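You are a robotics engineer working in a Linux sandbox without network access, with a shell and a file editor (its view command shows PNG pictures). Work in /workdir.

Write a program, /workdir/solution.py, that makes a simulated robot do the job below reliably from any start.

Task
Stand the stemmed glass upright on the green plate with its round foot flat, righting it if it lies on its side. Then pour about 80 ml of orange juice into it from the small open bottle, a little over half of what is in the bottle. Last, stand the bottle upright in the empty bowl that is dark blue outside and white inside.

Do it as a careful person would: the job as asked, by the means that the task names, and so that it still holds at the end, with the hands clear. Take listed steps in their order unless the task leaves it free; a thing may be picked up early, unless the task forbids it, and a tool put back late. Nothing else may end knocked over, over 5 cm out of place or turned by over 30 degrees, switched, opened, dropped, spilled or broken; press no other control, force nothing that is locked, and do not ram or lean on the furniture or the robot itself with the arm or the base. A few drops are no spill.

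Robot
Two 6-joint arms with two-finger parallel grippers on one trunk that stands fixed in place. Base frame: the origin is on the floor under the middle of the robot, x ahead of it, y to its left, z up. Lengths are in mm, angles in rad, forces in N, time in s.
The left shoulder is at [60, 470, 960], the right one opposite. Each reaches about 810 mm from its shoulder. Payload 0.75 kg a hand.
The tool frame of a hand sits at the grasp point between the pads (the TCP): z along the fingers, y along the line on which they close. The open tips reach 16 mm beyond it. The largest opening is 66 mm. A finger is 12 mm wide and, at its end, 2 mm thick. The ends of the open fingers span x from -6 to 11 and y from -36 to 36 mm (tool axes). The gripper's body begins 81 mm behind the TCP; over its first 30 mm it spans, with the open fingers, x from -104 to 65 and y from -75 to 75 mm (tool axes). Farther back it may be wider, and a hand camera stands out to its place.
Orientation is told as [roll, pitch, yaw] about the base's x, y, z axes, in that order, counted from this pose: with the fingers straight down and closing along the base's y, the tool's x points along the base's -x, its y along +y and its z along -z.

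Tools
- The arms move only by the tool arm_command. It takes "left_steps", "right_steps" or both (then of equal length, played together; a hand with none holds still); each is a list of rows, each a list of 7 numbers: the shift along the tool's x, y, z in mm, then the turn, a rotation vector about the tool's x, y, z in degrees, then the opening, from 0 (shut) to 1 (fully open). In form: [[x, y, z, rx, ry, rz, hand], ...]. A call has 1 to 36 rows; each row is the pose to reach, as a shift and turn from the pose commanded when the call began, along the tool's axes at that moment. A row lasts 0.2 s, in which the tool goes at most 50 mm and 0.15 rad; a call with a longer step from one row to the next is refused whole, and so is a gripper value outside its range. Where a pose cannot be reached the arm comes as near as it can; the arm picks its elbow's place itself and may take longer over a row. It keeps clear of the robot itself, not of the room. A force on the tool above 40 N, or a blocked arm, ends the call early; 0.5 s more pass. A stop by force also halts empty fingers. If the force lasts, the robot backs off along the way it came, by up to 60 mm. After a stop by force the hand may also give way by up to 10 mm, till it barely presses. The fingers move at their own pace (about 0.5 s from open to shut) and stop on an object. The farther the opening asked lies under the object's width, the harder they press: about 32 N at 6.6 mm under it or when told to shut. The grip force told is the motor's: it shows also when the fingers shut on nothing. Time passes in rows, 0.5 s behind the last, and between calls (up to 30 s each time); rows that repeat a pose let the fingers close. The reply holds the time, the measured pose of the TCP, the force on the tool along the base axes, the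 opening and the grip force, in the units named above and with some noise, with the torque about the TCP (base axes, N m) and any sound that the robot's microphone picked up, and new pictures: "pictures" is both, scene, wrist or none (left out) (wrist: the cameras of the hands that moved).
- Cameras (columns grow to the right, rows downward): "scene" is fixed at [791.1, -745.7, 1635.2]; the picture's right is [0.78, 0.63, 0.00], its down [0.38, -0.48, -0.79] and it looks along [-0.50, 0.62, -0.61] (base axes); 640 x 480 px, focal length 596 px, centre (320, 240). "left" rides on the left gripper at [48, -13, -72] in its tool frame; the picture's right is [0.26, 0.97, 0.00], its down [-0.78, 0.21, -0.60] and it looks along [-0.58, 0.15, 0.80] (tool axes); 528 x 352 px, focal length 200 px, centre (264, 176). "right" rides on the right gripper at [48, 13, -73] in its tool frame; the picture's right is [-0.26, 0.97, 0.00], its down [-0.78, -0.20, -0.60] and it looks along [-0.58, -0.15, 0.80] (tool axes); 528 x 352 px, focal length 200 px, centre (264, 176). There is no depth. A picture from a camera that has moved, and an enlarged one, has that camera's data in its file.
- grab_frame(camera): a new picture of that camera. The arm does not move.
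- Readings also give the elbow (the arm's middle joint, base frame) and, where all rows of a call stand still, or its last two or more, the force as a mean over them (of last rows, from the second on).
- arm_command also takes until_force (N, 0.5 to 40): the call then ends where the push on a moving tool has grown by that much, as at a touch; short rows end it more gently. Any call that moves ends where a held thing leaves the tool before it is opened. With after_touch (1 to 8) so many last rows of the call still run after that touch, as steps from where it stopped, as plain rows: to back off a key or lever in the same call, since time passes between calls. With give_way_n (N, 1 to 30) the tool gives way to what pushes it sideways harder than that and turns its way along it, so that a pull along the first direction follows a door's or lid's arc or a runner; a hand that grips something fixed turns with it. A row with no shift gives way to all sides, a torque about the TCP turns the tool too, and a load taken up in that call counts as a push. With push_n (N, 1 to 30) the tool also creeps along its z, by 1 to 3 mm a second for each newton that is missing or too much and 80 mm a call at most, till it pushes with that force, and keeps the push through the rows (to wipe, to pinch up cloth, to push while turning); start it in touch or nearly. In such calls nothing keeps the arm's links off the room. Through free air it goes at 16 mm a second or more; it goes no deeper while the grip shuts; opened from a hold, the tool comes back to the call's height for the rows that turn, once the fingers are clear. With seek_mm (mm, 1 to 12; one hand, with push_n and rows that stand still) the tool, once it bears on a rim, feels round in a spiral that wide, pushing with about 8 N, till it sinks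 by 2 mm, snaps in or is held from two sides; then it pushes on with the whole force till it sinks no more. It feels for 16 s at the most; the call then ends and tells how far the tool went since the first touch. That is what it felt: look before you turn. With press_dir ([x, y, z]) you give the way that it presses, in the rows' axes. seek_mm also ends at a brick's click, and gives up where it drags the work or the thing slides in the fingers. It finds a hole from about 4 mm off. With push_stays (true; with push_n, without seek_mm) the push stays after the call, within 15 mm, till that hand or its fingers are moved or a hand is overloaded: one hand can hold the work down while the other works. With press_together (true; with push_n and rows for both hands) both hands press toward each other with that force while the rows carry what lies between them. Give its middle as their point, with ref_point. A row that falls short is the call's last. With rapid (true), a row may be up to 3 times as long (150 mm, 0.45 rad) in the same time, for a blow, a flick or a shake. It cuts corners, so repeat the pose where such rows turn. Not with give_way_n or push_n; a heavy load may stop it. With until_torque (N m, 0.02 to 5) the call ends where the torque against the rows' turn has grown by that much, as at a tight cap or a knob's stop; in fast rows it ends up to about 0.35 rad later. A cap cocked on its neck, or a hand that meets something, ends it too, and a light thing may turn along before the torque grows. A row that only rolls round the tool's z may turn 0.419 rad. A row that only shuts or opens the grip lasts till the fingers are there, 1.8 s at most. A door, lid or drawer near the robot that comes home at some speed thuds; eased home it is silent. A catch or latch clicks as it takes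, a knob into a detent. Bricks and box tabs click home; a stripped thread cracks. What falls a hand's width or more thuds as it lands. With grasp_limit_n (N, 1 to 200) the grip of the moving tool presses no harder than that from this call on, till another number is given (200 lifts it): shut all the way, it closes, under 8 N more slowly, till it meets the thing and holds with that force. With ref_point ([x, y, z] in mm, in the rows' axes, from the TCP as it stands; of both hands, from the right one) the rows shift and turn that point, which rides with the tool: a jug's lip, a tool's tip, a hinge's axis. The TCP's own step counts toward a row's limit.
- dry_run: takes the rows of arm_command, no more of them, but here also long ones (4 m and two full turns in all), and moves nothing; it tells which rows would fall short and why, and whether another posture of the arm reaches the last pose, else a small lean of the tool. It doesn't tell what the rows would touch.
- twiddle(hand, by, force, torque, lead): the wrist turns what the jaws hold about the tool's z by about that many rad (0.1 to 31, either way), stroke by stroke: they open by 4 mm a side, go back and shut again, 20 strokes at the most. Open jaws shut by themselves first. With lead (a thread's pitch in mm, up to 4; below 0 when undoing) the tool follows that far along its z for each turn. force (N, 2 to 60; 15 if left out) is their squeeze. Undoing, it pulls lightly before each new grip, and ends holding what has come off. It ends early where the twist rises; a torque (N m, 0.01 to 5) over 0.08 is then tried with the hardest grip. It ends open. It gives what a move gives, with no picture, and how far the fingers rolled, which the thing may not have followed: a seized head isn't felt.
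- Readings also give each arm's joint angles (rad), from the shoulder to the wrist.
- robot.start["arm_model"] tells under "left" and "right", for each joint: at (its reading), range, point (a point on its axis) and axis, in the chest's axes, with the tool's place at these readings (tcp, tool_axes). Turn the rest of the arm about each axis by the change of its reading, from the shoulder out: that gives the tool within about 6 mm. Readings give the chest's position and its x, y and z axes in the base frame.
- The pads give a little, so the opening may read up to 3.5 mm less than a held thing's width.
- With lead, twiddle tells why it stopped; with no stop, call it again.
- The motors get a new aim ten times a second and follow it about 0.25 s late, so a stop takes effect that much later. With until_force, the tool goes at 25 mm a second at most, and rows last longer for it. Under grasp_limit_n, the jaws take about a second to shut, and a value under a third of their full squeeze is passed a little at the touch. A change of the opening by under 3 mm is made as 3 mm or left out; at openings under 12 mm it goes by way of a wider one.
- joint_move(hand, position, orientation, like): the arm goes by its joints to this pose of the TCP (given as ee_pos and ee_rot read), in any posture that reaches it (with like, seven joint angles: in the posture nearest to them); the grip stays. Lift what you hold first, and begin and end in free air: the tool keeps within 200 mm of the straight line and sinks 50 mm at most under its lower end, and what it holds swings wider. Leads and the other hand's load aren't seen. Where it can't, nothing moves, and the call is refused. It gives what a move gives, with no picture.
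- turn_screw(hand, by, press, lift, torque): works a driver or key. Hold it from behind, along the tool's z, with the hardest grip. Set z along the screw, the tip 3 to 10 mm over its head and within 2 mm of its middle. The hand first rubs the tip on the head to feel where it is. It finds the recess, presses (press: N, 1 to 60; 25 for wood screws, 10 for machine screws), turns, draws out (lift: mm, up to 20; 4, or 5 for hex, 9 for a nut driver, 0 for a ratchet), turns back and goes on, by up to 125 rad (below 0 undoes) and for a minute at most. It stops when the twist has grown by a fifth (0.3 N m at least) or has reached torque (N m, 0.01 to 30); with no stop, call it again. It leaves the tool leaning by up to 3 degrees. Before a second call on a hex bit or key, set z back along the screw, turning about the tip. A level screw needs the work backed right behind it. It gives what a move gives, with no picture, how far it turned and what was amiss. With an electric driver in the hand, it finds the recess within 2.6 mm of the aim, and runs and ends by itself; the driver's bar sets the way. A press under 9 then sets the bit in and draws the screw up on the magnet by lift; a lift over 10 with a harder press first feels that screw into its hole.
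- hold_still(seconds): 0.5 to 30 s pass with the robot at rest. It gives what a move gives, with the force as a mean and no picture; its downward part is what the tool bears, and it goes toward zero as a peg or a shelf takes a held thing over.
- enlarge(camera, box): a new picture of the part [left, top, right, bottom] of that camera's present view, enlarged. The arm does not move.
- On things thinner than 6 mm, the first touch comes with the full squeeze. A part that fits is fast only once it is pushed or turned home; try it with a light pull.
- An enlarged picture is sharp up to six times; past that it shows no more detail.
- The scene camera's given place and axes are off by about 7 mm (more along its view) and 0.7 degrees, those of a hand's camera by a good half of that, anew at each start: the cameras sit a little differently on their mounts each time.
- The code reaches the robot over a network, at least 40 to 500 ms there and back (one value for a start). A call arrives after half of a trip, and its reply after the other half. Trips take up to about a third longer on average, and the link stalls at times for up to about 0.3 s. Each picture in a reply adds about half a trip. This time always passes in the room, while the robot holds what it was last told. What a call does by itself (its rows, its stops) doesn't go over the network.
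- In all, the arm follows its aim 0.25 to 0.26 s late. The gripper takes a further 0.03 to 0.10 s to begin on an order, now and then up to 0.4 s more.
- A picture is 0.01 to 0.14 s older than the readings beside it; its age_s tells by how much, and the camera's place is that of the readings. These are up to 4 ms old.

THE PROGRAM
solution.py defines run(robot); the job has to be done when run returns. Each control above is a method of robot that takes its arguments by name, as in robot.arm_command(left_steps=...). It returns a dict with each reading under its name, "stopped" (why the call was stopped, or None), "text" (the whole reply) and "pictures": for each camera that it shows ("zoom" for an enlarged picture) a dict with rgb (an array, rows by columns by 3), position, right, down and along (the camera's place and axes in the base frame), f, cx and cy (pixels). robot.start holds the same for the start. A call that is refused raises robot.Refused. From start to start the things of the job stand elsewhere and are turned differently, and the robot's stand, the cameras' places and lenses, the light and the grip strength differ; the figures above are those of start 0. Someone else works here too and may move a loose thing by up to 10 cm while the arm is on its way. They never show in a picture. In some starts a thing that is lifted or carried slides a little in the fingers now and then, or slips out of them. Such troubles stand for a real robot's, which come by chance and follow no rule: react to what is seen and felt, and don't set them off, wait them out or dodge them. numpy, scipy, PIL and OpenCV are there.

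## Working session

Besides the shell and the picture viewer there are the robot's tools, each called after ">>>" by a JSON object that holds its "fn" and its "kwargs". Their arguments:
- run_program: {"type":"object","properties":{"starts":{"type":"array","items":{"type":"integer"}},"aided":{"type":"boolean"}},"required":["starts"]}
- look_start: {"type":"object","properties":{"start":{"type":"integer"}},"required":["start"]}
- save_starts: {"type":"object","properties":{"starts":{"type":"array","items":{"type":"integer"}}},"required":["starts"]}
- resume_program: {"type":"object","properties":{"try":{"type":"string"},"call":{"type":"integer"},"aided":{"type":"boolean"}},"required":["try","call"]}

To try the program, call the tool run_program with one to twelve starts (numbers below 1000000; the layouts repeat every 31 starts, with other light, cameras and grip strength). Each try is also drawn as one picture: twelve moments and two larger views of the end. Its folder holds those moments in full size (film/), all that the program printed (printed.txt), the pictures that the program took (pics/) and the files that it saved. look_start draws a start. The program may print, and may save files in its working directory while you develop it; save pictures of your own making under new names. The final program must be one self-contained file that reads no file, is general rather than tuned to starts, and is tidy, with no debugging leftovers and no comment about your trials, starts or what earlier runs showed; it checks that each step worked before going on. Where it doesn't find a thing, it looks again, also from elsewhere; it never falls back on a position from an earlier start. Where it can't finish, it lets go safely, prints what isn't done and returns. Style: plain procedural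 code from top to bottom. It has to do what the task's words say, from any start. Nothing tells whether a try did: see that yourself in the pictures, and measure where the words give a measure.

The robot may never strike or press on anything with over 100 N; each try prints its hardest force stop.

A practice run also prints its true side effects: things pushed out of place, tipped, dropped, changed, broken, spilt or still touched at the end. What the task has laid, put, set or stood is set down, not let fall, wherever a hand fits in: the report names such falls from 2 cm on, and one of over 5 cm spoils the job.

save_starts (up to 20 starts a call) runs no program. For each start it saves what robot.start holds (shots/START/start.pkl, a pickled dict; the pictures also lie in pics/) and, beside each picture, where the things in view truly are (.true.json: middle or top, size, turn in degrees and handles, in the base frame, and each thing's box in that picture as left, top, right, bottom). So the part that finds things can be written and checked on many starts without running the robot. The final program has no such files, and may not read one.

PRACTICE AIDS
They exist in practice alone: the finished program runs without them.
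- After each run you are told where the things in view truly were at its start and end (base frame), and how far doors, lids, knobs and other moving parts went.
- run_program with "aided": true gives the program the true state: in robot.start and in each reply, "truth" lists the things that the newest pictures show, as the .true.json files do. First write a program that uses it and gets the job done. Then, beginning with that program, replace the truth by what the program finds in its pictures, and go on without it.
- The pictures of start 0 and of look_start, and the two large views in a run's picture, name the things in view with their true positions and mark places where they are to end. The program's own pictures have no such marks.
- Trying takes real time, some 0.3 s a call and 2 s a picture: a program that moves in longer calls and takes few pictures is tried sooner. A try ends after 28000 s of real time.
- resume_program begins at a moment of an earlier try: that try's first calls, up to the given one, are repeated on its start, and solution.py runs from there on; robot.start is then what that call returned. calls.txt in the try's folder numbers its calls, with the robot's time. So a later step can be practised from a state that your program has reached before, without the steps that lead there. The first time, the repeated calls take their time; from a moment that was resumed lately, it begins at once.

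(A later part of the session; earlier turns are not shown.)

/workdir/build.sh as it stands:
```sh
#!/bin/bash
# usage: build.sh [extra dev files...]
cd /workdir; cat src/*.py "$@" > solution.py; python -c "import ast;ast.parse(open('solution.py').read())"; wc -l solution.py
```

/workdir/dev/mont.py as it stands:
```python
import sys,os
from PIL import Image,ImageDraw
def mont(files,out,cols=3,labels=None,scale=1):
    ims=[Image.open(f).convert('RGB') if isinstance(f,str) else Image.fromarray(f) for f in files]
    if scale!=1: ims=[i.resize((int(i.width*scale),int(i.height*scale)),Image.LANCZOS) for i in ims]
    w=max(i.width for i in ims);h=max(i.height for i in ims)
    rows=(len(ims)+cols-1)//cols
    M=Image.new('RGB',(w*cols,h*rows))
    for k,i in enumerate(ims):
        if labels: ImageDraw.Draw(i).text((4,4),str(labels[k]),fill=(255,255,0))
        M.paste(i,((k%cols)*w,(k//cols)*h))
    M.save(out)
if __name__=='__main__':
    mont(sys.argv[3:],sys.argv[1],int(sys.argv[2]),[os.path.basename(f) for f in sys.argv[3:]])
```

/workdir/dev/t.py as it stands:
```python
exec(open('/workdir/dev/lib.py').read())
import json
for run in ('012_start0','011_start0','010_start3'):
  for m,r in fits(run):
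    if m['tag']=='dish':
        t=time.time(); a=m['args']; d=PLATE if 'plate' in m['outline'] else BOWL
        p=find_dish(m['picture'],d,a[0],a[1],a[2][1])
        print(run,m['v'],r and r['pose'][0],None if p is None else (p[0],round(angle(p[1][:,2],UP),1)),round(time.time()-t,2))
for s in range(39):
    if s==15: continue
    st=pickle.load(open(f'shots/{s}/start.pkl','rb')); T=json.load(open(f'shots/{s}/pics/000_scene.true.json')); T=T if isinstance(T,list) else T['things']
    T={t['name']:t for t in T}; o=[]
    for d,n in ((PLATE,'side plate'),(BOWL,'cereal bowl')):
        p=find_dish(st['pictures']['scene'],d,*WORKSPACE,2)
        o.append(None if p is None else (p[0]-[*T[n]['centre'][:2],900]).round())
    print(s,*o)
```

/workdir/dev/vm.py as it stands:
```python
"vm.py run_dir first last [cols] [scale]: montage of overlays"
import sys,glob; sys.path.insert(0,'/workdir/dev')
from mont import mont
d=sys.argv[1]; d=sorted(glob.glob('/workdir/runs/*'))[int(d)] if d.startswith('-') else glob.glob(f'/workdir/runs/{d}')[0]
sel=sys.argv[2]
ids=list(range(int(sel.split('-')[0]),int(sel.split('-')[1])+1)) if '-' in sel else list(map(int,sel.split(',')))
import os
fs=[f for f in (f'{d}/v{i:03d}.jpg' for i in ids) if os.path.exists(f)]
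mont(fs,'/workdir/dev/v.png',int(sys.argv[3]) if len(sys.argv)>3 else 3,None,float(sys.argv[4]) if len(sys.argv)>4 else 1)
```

```bash
cd /workdir; sed -i "s/for run in ('012_start0','011_start0','010_start3')/for run in ()/" dev/t.py; python dev/t.py; ./build.sh dev/tail.py
```

```text
0 [-20.   3.   5.] [-27.  14.   2.]
1 [ 14.  -2. -11.] [ 11.  -2. -10.]
2 [-3. 16. -6.] [ -4.  24. -13.]
3 [ 3. -4. -1.] [ 3. -0. -4.]
4 [ -5. -11. -18.] [ -9.  -5. -25.]
5 [3. 3. 6.] [-0.  5. 12.]
6 [-5. -3. -3.] [ -5.  -3. -10.]
7 [-25.  -1.   6.] [-28.   3.   3.]
8 [-15.  -2.   9.] [-19.   5.  -1.]
9 [-5. 12. 10.] [-6. 16.  9.]
10 [-14. -13.   9.] [-15.  -6.   0.]
11 [2. 3. 5.] [2. 7. 1.]
12 [21. -2. -1.] [25.  0. -0.]
13 [ -6. -12.  -3.] [-12. -15.  -8.]
14 [ 0. 11. -1.] [-2. 12.  7.]
16 [ 6. -6.  2.] [ 8.  1. -3.]
17 [ 7.  6. -3.] [ 6. 14. -9.]
18 [11.  1. -3.] [10. -2. -5.]
19 [ -2.   6. -17.] [ -2.  13. -25.]
20 [-3. -6.  0.] [-3. -2.  3.]
21 [ 9. 10.  4.] [ 7. 18. -1.]
22 [12.  3. -3.] [ 9.  8. -8.]
23 [ -5. -14.   3.] [ -5. -11.   5.]
24 [ 12.  14. -11.] [11. 15. -6.]
25 [-8. -5.  4.] [-13.  13.  -6.]
26 [-6. 27.  6.] [-8. 32.  8.]
27 [-9. -6. -7.] [-11.  -2. -12.]
28 [ 7. -8.  8.] [ 6. -9.  6.]
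29 [  4. -19.  -7.] [  3. -12. -17.]
30 [-13. -10.   1.] [-7. -6. -4.]
31 [ 1. -7. -6.] [ -2.   2. -18.]
32 [-8. 11. 14.] [-6.  7. 10.]
33 [-1. -5.  4.] [ -3. -14. -11.]
34 [ 9.  5. -1.] [14.  9. -7.]
35 [ 6. 15. 18.] [ 6. 20. 21.]
36 [-4.  3.  1.] [-0. -4. -7.]
37 [-3.  2. 13.] [-3. 12.  6.]
38 [  0.   5. -15.] [  0.   8. -17.]
1111 solution.py
```

>>> {"fn": "run_program", "kwargs": {"starts": [1,2,3,4], "aided": true}}

```text
start 1: the program ran to its end; ended at 295 s after 206 calls; force stops 0; side effects: coupe broken; side plate was pushed out of place; coupe was dropped, not set down; picture: runs/013_start1/film.png
truly, at the start (base frame, mm): coupe glass middle [474.0, -345.0, 957.0], turned -126.0 degrees; side plate middle [448.0, -182.0, 910.0], turned -172.0 degrees; juice bottle middle [452.0, 269.0, 964.0], turned 9.0 degrees; cereal bowl middle [456.0, 80.0, 934.0], turned 72.0 degrees; lid middle [480.0, -480.0, 1007.0], turned -90.0 degrees; tea tin middle [480.0, -480.0, 956.0], turned -90.0 degrees; bottle cap middle [570.0, 290.0, 908.0], turned -90.0 degrees
truly, at the end (base frame, mm): coupe glass middle [8068.0, -1093.0, -60036.0], turned -78.0 degrees; side plate middle [357.0, -224.0, 910.0], turned -161.0 degrees; juice bottle middle [452.0, 269.0, 964.0], turned 9.0 degrees; cereal bowl middle [456.0, 80.0, 934.0], turned 72.0 degrees; lid middle [480.0, -480.0, 1007.0], turned -90.0 degrees; tea tin middle [480.0, -480.0, 956.0], turned -90.0 degrees; bottle cap middle [570.0, 290.0, 908.0], turned -90.0 degrees
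truly, parts that move: spray rocker turns from 12 (shut) to 0 (open) degrees: 0 at the start, 0 to 0 on the way, 0 at the end; spray head slides from 0 (shut) to 150 (open) mm: -0 at the start, -0 to -0 on the way, -0 at the end
While standing the glass on the plate: the glass did not come to rest over the plate.
While standing the glass on the plate: the glass does not stand flat on the plate.
While standing the glass on the plate: a place lies beyond the right arm's reach.
While standing the glass on the plate: a place lies beyond the right arm's reach.
While standing the glass on the plate: a place lies beyond the right arm's reach.
While standing the glass on the plate: a place lies beyond the right arm's reach.
While standing the glass on the plate: a place lies beyond the right arm's reach.
While standing the glass on the plate: a place lies beyond the right arm's reach.
While standing the glass on the plate: a place lies beyond the right arm's reach.
While standing the glass on the plate: a place lies beyond the right arm's reach.
Not done: standing the glass on the plate, pouring the juice, standing the bottle in the bowl. About 0 ml are poured.

start 2: the program ran to its end; ended at 486 s after 290 calls; force stops 2, the hardest at 40 N; side effects: bottle is still touched; bottle does not stay where it was left; picture: runs/013_start2/film.png
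truly, at the start (base frame, mm): coupe glass middle [517.0, -382.0, 948.0], turned -160.0 degrees; side plate middle [548.0, -180.0, 910.0], turned 72.0 degrees; juice bottle middle [460.0, 274.0, 964.0], turned -48.0 degrees; cereal bowl middle [565.0, 60.0, 934.0], turned -90.0 degrees; lid middle [530.0, -530.0, 1007.0], turned -90.0 degrees; tea tin middle [530.0, -530.0, 956.0], turned -90.0 degrees
truly, at the end (base frame, mm): coupe glass middle [550.0, -182.0, 983.0], turned -166.0 degrees; side plate middle [548.0, -180.0, 910.0], turned 72.0 degrees; juice bottle middle [303.0, 87.0, 1056.0], turned -41.0 degrees; cereal bowl middle [565.0, 60.0, 934.0], turned -90.0 degrees; bottle cap middle [620.0, 240.0, 908.0], turned -90.0 degrees
truly, parts that move: spray rocker turns from 12 (shut) to 0 (open) degrees: 0 at the start, 0 to 0 on the way, 0 at the end; pause button slides from 3 (shut) to 0 (open) mm: -0 at the start, -0 to -0 on the way, -0 at the end; spray head slides from 0 (shut) to 150 (open) mm: -0 at the start, -0 to -0 on the way, -0 at the end; strainer knob slides from 0 (shut) to 4 (open) mm: 0 at the start, 0 to 0 on the way, 0 at the end; top drawer slides from 0 (shut) to 475 (open) mm: 0 at the start, 0 to 0 on the way, 0 at the end; toaster browning dial turns from 0 (shut) to 250 (open) degrees: 100 at the start, 100 to 100 on the way, 100 at the end
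While pouring the juice: the fingers did not close on the bottle as they should.
While standing the bottle in the bowl: the left arm did not get through: stopped in row 3 (left hand): the force on the tool passed its limit at 40 N (the readings are from after the stop) (hand on the other arm); the commanded pose is now the measured one.
While standing the bottle in the bowl: the fingers did not close on the bottle as they should.
While standing the bottle in the bowl: the fingers did not close on the bottle as they should.
While standing the bottle in the bowl: the left arm did not get through: stopped in row 3 (left hand): the force on the tool passed its limit at 40 N (the readings are from after the stop) (hand on the other arm); the commanded pose is now the measured one.
While standing the bottle in the bowl: the fingers did not close on the bottle as they should.
While standing the bottle in the bowl: the fingers did not close on the bottle as they should.
While standing the bottle in the bowl: the left arm did not get through: stopped in row 4 (left hand): the held thing left the tool; the commanded pose is now the measured one.
While standing the bottle in the bowl: the fingers did not close on the bottle as they should.
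While standing the bottle in the bowl: the bottle is not where it was.
The bottle could not be put back: the bottle is not where it was.
Not done: standing the bottle in the bowl. About 76 ml are poured.

start 3: the program ran to its end; ended at 222 s after 122 calls; force stops 0; side effects: none; picture: runs/013_start3/film.png
truly, at the start (base frame, mm): coupe glass middle [522.0, -370.0, 952.0], turned -138.0 degrees; side plate middle [551.0, -269.0, 910.0], turned -167.0 degrees; juice bottle middle [531.0, 203.0, 964.0], turned 96.0 degrees; cereal bowl middle [556.0, -11.0, 934.0], turned 72.0 degrees; lid middle [530.0, -530.0, 1007.0], turned -90.0 degrees; tea tin middle [530.0, -530.0, 956.0], turned -90.0 degrees
truly, at the end (base frame, mm): coupe glass middle [522.0, -370.0, 952.0], turned -138.0 degrees; side plate middle [551.0, -269.0, 910.0], turned -167.0 degrees; juice bottle middle [531.0, 203.0, 964.0], turned 96.0 degrees; cereal bowl middle [556.0, -11.0, 934.0], turned 72.0 degrees; lid middle [530.0, -530.0, 1007.0], turned -90.0 degrees
truly, parts that move: spray rocker turns from 12 (shut) to 0 (open) degrees: 0 at the start, 0 to 0 on the way, 0 at the end
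While standing the glass on the plate: a place lies beyond the right arm's reach.
While standing the glass on the plate: a place lies beyond the right arm's reach.
While standing the glass on the plate: a place lies beyond the right arm's reach.
While standing the glass on the plate: a place lies beyond the right arm's reach.
While standing the glass on the plate: a place lies beyond the right arm's reach.
While standing the glass on the plate: a place lies beyond the right arm's reach.
While standing the glass on the plate: a place lies beyond the right arm's reach.
While standing the glass on the plate: the glass is not where it was.
While standing the glass on the plate: a place lies beyond the right arm's reach.
While standing the glass on the plate: a place lies beyond the right arm's reach.
Not done: standing the glass on the plate, pouring the juice, standing the bottle in the bowl. About 0 ml are poured.

start 4: the program ran to its end; ended at 281 s after 189 calls; force stops 1, the hardest at 40 N; side effects: none; picture: runs/013_start4/film.png
truly, at the start (base frame, mm): coupe glass middle [486.0, -342.0, 957.0], turned -58.0 degrees; side plate middle [501.0, -182.0, 910.0], turned 48.0 degrees; juice bottle middle [379.0, 214.0, 964.0], turned -155.0 degrees; cereal bowl middle [515.0, 110.0, 934.0], turned -90.0 degrees; lid middle [480.0, -480.0, 1007.0], turned -90.0 degrees; tea tin middle [480.0, -480.0, 956.0], turned -90.0 degrees; bottle cap middle [570.0, 290.0, 908.0], turned -90.0 degrees
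truly, at the end (base frame, mm): coupe glass middle [498.0, -199.0, 959.0], turned -67.0 degrees; side plate middle [502.0, -181.0, 910.0], turned 48.0 degrees; juice bottle middle [379.0, 223.0, 964.0], turned -148.0 degrees; cereal bowl middle [515.0, 110.0, 934.0], turned -90.0 degrees; lid middle [480.0, -480.0, 1007.0], turned -90.0 degrees; tea tin middle [480.0, -480.0, 956.0], turned -90.0 degrees; bottle cap middle [570.0, 290.0, 908.0], turned -90.0 degrees
truly, parts that move: spray rocker turns from 12 (shut) to 0 (open) degrees: 0 at the start, 0 to 0 on the way, 0 at the end; spray head slides from 0 (shut) to 150 (open) mm: -0 at the start, -0 to -0 on the way, -0 at the end
While pouring the juice: the plate is not where it was.
While standing the glass on the plate: the glass no longer stands on the plate.
While standing the glass on the plate: the right arm did not get through: stopped in row 10 (right hand): the force on the tool passed its limit at 40 N (the readings are from after the stop) (hand on the other arm); the commanded pose is now the measured one.
While standing the glass on the plate: the left arm has no way there: it found no way there; nothing moved.
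While standing the glass on the plate: the left arm has no way there: it found no way there; nothing moved.
While standing the glass on the plate: the left arm has no way there: it found no way there; nothing moved.
While standing the glass on the plate: the left arm has no way there: it found no way there; nothing moved.
While standing the glass on the plate: the left arm has no way there: it found no way there; nothing moved.
While standing the glass on the plate: the left arm has no way there: it found no way there; nothing moved.
While standing the glass on the plate: the left arm has no way there: it found no way there; nothing moved.
Not done: standing the glass on the plate, pouring the juice, standing the bottle in the bowl. About 0 ml are poured.
```

```bash
cd /workdir; cut -c1-200 runs/013_start1/dbg.txt | head -120 | grep -v "settle<"; python dev/vm.py 013_start1 3-26 5 0.75
```

```text
   v1 seek_dish<stand_glass dish plate [ 462.1 -184.3  889. ] tilt 1.0 az 81 yaw 90.0 level 0.0 match 0.00 (0.4s)
#2 2.4 watch<stand_glass l at [ 347.8    6.1 1136. ] err [ 0.9  2.9 -9. ] [1.5 0.9 0.3] F [-10.  16. -10.] w 66.0 0.0 q4,5 0.00 1.24  
   v2 stand_glass dish plate [ 455.2 -185.4  910.1] tilt 4.5 az -174 yaw 90.0 level 0.0 match 0.00 (0.5s)
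#4 4.9 seek_glass<pick_glass r at [ 453.  -430.8 1122.3] err [-2.2 -1.5 -4.6] [-0.   1.2 -0.5] F [-15.  -3.  -9.] w 66.0 0.1 q4,5 -0.04 1.85  
   v3 seek_glass<pick_glass search glass [ 471.9 -416.1  941.1] tilt 75.4 az 91 yaw 89.9 level 0.0 match 0.59 (1.6s)
#6 7.8 pick_glass<stand_glass r at [ 468.7 -354.7 1090.3] err [-2.4 -2.  -4.9] [-0.1  1.3 -0.1] F [-16.  -5.  -8.] w 66.0 0.2 q4,5 -0.05 1.80  
   v4 pick_glass<stand_glass search glass [ 470.3 -418.3  937.8] tilt 75.1 az 90 yaw 89.6 level 0.0 match 0.56 (0.3s)
#8 9.8 pick_glass<stand_glass r at [ 471.2 -358.4 1009.7] err [  1.1   1.1 -12.7] [-0.7  2.   0.4] F [16.  5.  4.] w 66.0 0.1 q4,5 -0.05 1.54  
   v5 pick_glass<stand_glass search glass [ 471.7 -420.1  936.3] tilt 73.8 az 90 yaw 89.4 level 0.0 match 0.56 (0.3s)
#12 14.0 pick_glass<stand_glass r at [ 471.3 -364.9  975.9] err [-0.3 -0.3 -1.3] [-0.3  0.1  0.1] F [1. 1. 7.] w 66.0 0.0 q4,5 -0.04 1.38  
   v6 pick_glass<stand_glass search glass [ 472.4 -420.5  940. ] tilt 75.6 az 90 yaw 86.8 level 0.0 match 0.51 (0.3s)
#15 17.6 set_grip<grasp r at [ 472.7 -366.6  953.9] err [-0.4 -1.6 -1.6] [-0.1  0.4  0. ] F [-12.  -3.   0.] w 7.8 32.1 q4,5 -0.06 1.33  
#16 20.4 lift<pick_glass r at [ 474.3 -365.  1083.2] err [  1.2   0.  -12.3] [-0.5  1.7 -0.3] F [-10.  -3. -12.] w 6.2 32.4 q4,5 -0.06 1.78  
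#17 24.2 stand_glass r at [ 457.9 -185.  1056.2] err [  2.7   0.4 -21.8] [-1.7  2.6 -0.1] F [ 8.  5. -3.] w 6.0 31.8 q4,5 0.00 1.31  
#18 26.8 stand_glass r at [ 457.4 -184.8 1026.3] err [  2.2   0.6 -21.7] [-1.8  2.4 -0.1] F [13.  8. -4.] w 6.0 32.7 q4,5 -0.00 -0.21  
   v7 stand_in<stand_glass dish plate [ 455.2 -185.   899.8] tilt 0.2 az -105 yaw 90.0 level 0.0 match 0.00 (0.4s)
   v8 stand_in<stand_glass search glass [ 482.8 -200.5  975.3] tilt 2.9 az 26 yaw 34.7 level 0.0 match 0.40 (0.3s)
   v9 stand_in<stand_glass dish plate [ 455.2 -185.4  899.9] tilt 0.3 az 81 yaw 90.0 level 0.0 match 0.00 (0.5s)
   v10 stand_in<stand_glass search glass [ 435.7 -192.2  912.4] tilt 1.9 az 29 yaw 38.6 level 0.0 match 0.27 (0.3s)
   v11 stand_in<stand_glass dish plate [ 454.9 -185.4  900.1] tilt 0.2 az -101 yaw 90.0 level 0.0 match 0.00 (0.4s)
   v12 stand_in<stand_glass search glass [ 455.2 -199.7  945.2] tilt 0.6 az 18 yaw 37.9 level 0.0 match 0.31 (0.3s)
   v13 stand_in<stand_glass dish plate [ 454.9 -185.6  900.2] tilt 0.3 az 64 yaw 90.0 level 0.0 match 0.00 (0.4s)
   v14 stand_in<stand_glass search glass [ 464.6 -178.1  935.6] tilt 0.7 az 117 yaw 39.3 level 0.0 match 0.28 (0.3s)
   v15 stand_in<stand_glass dish plate [ 455.1 -185.7  899.9] tilt 0.2 az 147 yaw 90.0 level 0.0 match 0.00 (0.4s)
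   v16 stand_in<stand_glass search glass [ 438.5 -160.7  931.9] tilt 3.4 az -2 yaw 39.1 level 0.0 match 0.31 (0.3s)
   v17 stand_in<stand_glass dish plate [ 454.9 -185.3  900.1] tilt 0.3 az -90 yaw 90.0 level 0.0 match 0.00 (0.5s)
   v18 stand_in<stand_glass search glass [ 458.4 -191.6  932.7] tilt 2.1 az -172 yaw 36.8 level 0.0 match 0.30 (0.3s)
   v19 stand_in<stand_glass dish plate [ 454.8 -185.4  899.7] tilt 0.1 az -86 yaw 90.0 level 0.0 match 0.00 (0.4s)
   v20 stand_in<stand_glass search glass [ 443.6 -178.   938.4] tilt 0.7 az 128 yaw 37.0 level 0.0 match 0.31 (0.3s)
!! While standing the glass on the plate: the glass did not come to rest over the plate.
#49 55.2 set_grip<withdraw l at [ 348.1    1.9 1134.9] err [  1.2  -1.3 -10.1] [ 1.1  0.8 -0. ] F [-1.  3.  0.] w 66.0 0.0 q4,5 0.00 1.24  
#50 58.2 withdraw<recover l at [ 315.1   52.9 1222.8] err [  4.2  -8.9 -20.5] [ 2.3  1.2 -0.1] F [-1.  1. -9.] w 66.0 0.0 q4,5 -0.00 1.53  
#51 60.2 rest<withdraw l at [ 231.5  297.9 1166.6] err [ 1.5 -2.1 -3.4] [ 0.9  0.7 -0.1] F [ 4. -7. 10.] w 66.0 0.2 q4,5 -0.01 1.43  
#52 62.8 recover r at [ 461.5 -177.9 1102.2] err [  1.5   2.9 -27.8] [-1.9  2.6  0.2] F [  2.   2. -12.] w 6.0 31.9 q4,5 -0.01 -0.06  
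   v21 seek_dish<stand_glass dish plate [ 461.7 -183.5  888.5] tilt 0.3 az 10 yaw 90.0 level 0.0 match 0.00 (0.3s)
#54 65.1 watch<stand_glass l at [ 347.4    7.3 1135.9] err [ 0.9  3.3 -9.1] [1.4 1.  0.2] F [-9. 15. -8.] w 66.0 0.0 q4,5 0.00 1.24  
   v22 stand_glass dish plate [ 455.3 -185.5  909.9] tilt 4.5 az -173 yaw 90.0 level 0.0 match 0.00 (0.5s)
#56 66.7 stand_glass r at [ 455.3 -186.3 1044.6] err [-0.  -0.8 -3.4] [-0.5  0.6 -0.2] F [0. 1. 6.] w 6.0 31.5 q4,5 0.02 -0.21  
   v23 stand_in<stand_glass dish plate [ 454.9 -185.2  900.1] tilt 0.1 az -83 yaw 0.0 level 0.0 match 0.00 (0.4s)
   v24 stand_in<stand_glass search glass [ 484.9 -213.2  974.7] tilt 2.7 az -40 yaw 34.5 level 0.0 match 0.37 (0.4s)
   v25 stand_in<stand_glass dish plate [ 455.3 -185.5  899.8] tilt 0.2 az 111 yaw 89.9 level 0.0 match 0.00 (0.5s)
   v26 stand_in<stand_glass search glass [ 433.8 -165.3  943.3] tilt 3.6 az 48 yaw 40.3 level 0.0 match 0.25 (0.3s)
   v27 stand_in<stand_glass dish plate [ 455.1 -185.3  900.2] tilt 0.1 az -25 yaw 89.9 level 0.0 match 0.00 (0.5s)
   v28 stand_in<stand_glass search glass [ 441.9 -182.5  936.6] tilt 0.9 az -158 yaw 37.0 level 0.0 match 0.30 (0.3s)
   v29 stand_in<stand_glass dish plate [ 454.9 -185.3  900. ] tilt 0.0 az -93 yaw 90.0 level 0.0 match 0.00 (0.5s)
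   v30 stand_in<stand_glass search glass [ 451.5 -188.6  935.1] tilt 2.8 az 3 yaw 35.6 level 0.0 match 0.31 (0.3s)
#72 81.7 touch_down<stand_in r at [ 458.7 -180.2  964.8] err [ 0.9 -1.6 -0.8] [ 0.1  0.4 -0.2] F [ 1. -2.  8.] w 6.0 32.7 q4,5 -0.01 -0.69  
#73 82.7 touch_down<stand_in r at [ 458.9 -180.   964.6] err [ 1.1 -1.4  2. ] [ 0.3  0.1 -0.1] F [ 1. -2.  9.] w 6.0 32.2 q4,5 -0.01 -0.70  
#74 83.7 touch_down<stand_in r at [ 459.3 -179.6  964.3] err [ 1.5 -1.   4.7] [ 0.6 -0.3 -0.1] F [-1. -3. 11.] w 6.0 32.3 q4,5 -0.01 -0.72  
#75 84.7 touch_down<stand_in r at [ 459.6 -179.2  964. ] err [ 1.8 -0.6  7.4] [ 0.8 -0.6 -0.1] F [ 1. -1. 11.] w 6.0 31.7 q4,5 -0.00 -0.73  
#76 85.7 touch_down<stand_in r at [ 459.9 -179.   963.6] err [ 2.1 -0.4 10. ] [ 1.1 -0.9 -0.2] F [-1. -2. 13.] w 6.0 32.2 q4,5 -0.00 -0.74  
#77 86.7 touch_down<stand_in r at [ 460.3 -178.9  963.2] err [ 2.5 -0.3 12.6] [ 1.4 -1.2 -0.2] F [ 1. -2. 14.] w 6.0 32.2 q4,5 -0.00 -0.75  
#78 87.7 touch_down<stand_in r at [ 460.5 -178.8  962.9] err [ 2.7 -0.2 15.3] [ 1.7 -1.3 -0.2] F [-2. -3. 17.] w 6.0 32.2 q4,5 -0.00 -0.76  
#79 88.7 touch_down<stand_in r at [ 461.4 -179.1  962. ] err [ 3.6 -0.5 17.4] [ 2.1 -1.4 -0.4] F [-2. -3. 18.] w 6.0 32.3 q4,5 0.00 -0.78  
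#80 89.7 touch_down<stand_in r at [ 461.7 -179.1  961.6] err [ 3.9 -0.5 20. ] [ 2.3 -1.6 -0.4] F [-5. -5. 21.] w 6.0 31.8 q4,5 0.00 -0.79  
#81 90.7 touch_down<stand_in r at [ 462.  -178.8  961.4] err [ 4.2 -0.2 22.8] [ 2.6 -1.9 -0.5] F [-3. -3. 24.] w 6.0 32.1 q4,5 0.00 -0.80  
#82 91.7 touch_down<stand_in r at [ 462.2 -178.7  961.2] err [ 4.4 -0.1 25.6] [ 2.9 -2.2 -0.5] F [-5. -6. 27.] w 6.0 32.5 q4,5 0.00 -0.81  
#83 93.5 set_grip<withdraw r at [ 461.1 -178.1  950.9] err [ 3.3  0.5 15.3] [ 1.4 -1.5 -0.4] F [ 1. -2. 18.] w 66.0 0.1 q4,5 0.01 -0.81  
#84 96.5 withdraw<stand_in r at [ 363.2 -248.1  951.8] err [ 0.  -0.2 -9.1] [-0.8  1.2 -0.2] F [ 10.   6. -12.] w 66.0 0.0 q4,5 0.01 -0.84  
#85 98.5 rest<withdraw r at [ 232.1 -257.7 1157.1] err [  2.1   2.3 -12.9] [-1.5  1.   0.2] F [  4.   3. -10.] w 66.0 0.2 q4,5 0.03 0.30  
   v31 glass_on_plate<stand_glass dish plate [ 362.3 -224.9  901. ] tilt 0.2 az -34 yaw 0.2 level 0.0 match 0.00 (0.4s)
   v32 glass_on_plate<stand_glass search glass [ 374.1 -220.9  897.9] tilt 2.6 az -126 yaw 0.0 level 0.0 match 0.18 (0.3s)
!! While standing the glass on the plate: the glass does not stand flat on the plate.
#89 102.5 set_grip<withdraw l at [ 347.1    3.1 1135.6] err [ 0.6 -0.9 -9.4] [1.2 0.6 0.2] F [-1.  2.  0.] w 66.0 0.0 q4,5 -0.00 1.23  
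#90 105.5 withdraw<recover l at [ 314.6   54.  1219.4] err [  4.2  -8.6 -23.9] [2.4 1.4 0.1] F [-1. -2. -9.] w 66.0 0.1 q4,5 -0.00 1.52  
#91 107.4 rest<withdraw l at [ 231.9  297.6 1166.4] err [ 1.9 -2.4 -3.6] [ 0.9  0.7 -0.2] F [ 4. -6. 11.] w 66.0 0.1 q4,5 -0.00 1.43  
#92 108.8 set_grip<withdraw r at [ 231.6 -258.2 1160.3] err [ 1.6  1.8 -9.7] [-1.3  0.8  0.1] F [ 4.  4. -4.] w 66.0 0.0 q4,5 0.02 0.30  
#93 110.8 withdraw<recover r at [ 193.8 -303.7 1172.6] err [ 1.   2.2 -7.8] [-1.   0.9  0.2] F [ 4.  5. -4.] w 66.0 0.1 q4,5 0.02 0.54  
#94 111.9 rest<withdraw r at [ 228.3 -261.4 1164.5] err [-1.7 -1.4 -5.5] [-0.7  0.4  0.3] F [-5. -4. -3.] w 66.0 0.0 q4,5 0.04 0.31  
   v33 seek_dish<stand_glass dish plate [ 371.7 -227.6  887.8] tilt 0.1 az -164 yaw 90.0 level 0.0 match 0.00 (0.4s)
#96 114.3 watch<stand_glass l at [ 282.7  -24.  1136.4] err [ 0.7  2.8 -8.6] [1.5 0.6 0.2] F [-7. 16. -9.] w 66.0 0.0 q4,5 -0.00 1.23  
   v34 stand_glass dish plate [ 363.7 -228.9  910. ] tilt 4.4 az -178 yaw 90.0 level 0.0 match 0.00 (0.4s)
   v35 glass_on_plate<stand_glass dish plate [ 363.8 -228.8  899.8] tilt 0.0 az 145 yaw 0.0 level 0.0 match 0.00 (0.4s)
   v36 glass_on_plate<stand_glass search glass [ 364.7 -242.1  894.6] tilt 1.1 az 41 yaw 90.0 level 0.0 match 0.17 (0.3s)
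#100 118.3 seek_glass<pick_glass r at [ 362.6 -470.9 1123.4] err [-1.2  1.8 -3.5] [-0.   0.5 -0.1] F [-12.   1. -11.] w 66.0 0.1 q4,5 -0.04 1.77  heard: crash, thud
   v37 seek_glass<pick_glass search glass [ 346.1 -354.9  902.6] tilt 3.2 az -41 yaw 90.0 level 0.0 match 0.40 (1.7s)
!! While standing the glass on the plate: a place lies beyond the right arm's reach.
#103 122.9 set_grip<withdraw l at [ 282.5  -25.7 1137.6] err [ 0.5  1.1 -7.4] [1.1 0.4 0.1] F [-4.  8. -3.] w 66.0 0.1 q4,5 -0.00 1.23  
#104 125.9 withdraw<recover l at [ 257.9   25.8 1221.7] err [  4.  -10.3 -21.6] [ 2.6  1.  -0.1] F [-2.  0. -9.] w 66.0 0.0 q4,5 -0.00 1.53  
#105 127.9 rest<withdraw l at [ 231.4  298.4 1166.8] err [ 1.4 -1.6 -3.2] [ 1.1  0.7 -0.1] F [ 4. -7. 10.] w 66.0 0.1 q4,5 -0.01 1.43  
#106 129.3 set_grip<withdraw r at [ 363.4 -472.1 1124.3] err [-0.4  0.6 -2.6] [-0.   0.4 -0.3] F [-6.  1. -3.] w 66.0 0.2 q4,5 -0.04 1.77  
#107 131.7 withdraw<recover r at [ 364.  -468.8 1213.9] err [ 0.2  0.8 -2.9] [-0.   0.5 -0.3] F [-14.  -1. -15.] w 66.0 0.1 q4,5 -0.04 2.11  
#108 134.5 rest<withdraw r at [ 232.  -258.4 1165.2] err [ 2.   1.6 -4.8] [-1.   0.9  0. ] F [6. 4. 9.] w 66.0 0.1 q4,5 0.01 0.31  
   v38 seek_dish<stand_glass dish plate [ 371.6 -227.6  887.6] tilt 0.1 az -156 yaw 0.0 level 0.0 match 0.00 (0.4s)
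#110 136.9 watch<stand_glass l at [ 282.9  -23.9 1136.5] err [ 1.   2.8 -8.5] [1.5 0.8 0.1] F [ -6.  17. -10.] w 66.0 0.1 q4,5 0.00 1.23  
   v39 stand_glass dish plate [ 363.6 -228.7  909.6] tilt 4.4 az -178 yaw 90.0 level 0.0 match 0.00 (0.4s)
   v40 glass_on_plate<stand_glass dish plate [ 363.6 -228.6  900.1] tilt 0.0 az -106 yaw 90.0 level 0.0 match 0.00 (0.4s)
   v41 glass_on_plate<stand_glass search glass [ 366.2 -241.8  894.1] tilt 1.9 az 83 yaw 90.0 level 0.0 match 0.17 (0.3s)
#114 140.9 seek_glass<pick_glass r at [ 362.9 -471.1 1123.3] err [-0.7  1.3 -3.6] [-0.   0.3  0. ] F [-11.   1. -11.] w 66.0 0.0 q4,5 -0.04 1.77  
   v42 seek_glass<pick_glass search glass [ 346.7 -355.6  902.7] tilt 2.9 az -42 yaw 89.9 level 0.0 match 0.40 (1.8s)
!! While standing the glass on the plate: a place lies beyond the right arm's reach.
#117 145.8 set_grip<withdraw l at [ 282.7  -25.7 1137.9] err [ 0.8  1.  -7.1] [1.2 0.5 0.2] F [-3. 11. -4.] w 66.0 0.1 q4,5 0.00 1.23  
#118 148.8 withdraw<recover l at [ 257.6   25.9 1220.2] err [  3.8 -10.3 -23.1] [ 2.7  1.2 -0.1] F [ 0. -2. -8.] w 66.0 0.0 q4,5 -0.00 1.53  
#119 150.8 rest<withdraw l at [ 231.6  297.4 1166.1] err [ 1.6 -2.6 -3.9] [ 0.9  0.8 -0.1] F [ 4. -7. 10.] w 66.0 0.0 q4,5 -0.00 1.43  
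#120 152.2 set_grip<withdraw r at [ 363.7 -472.1 1124.3] err [ 0.1  0.3 -2.6] [-0.   0.4 -0.2] F [-6.  0. -5.] w 66.0 0.2 q4,5 -0.04 1.77  
```

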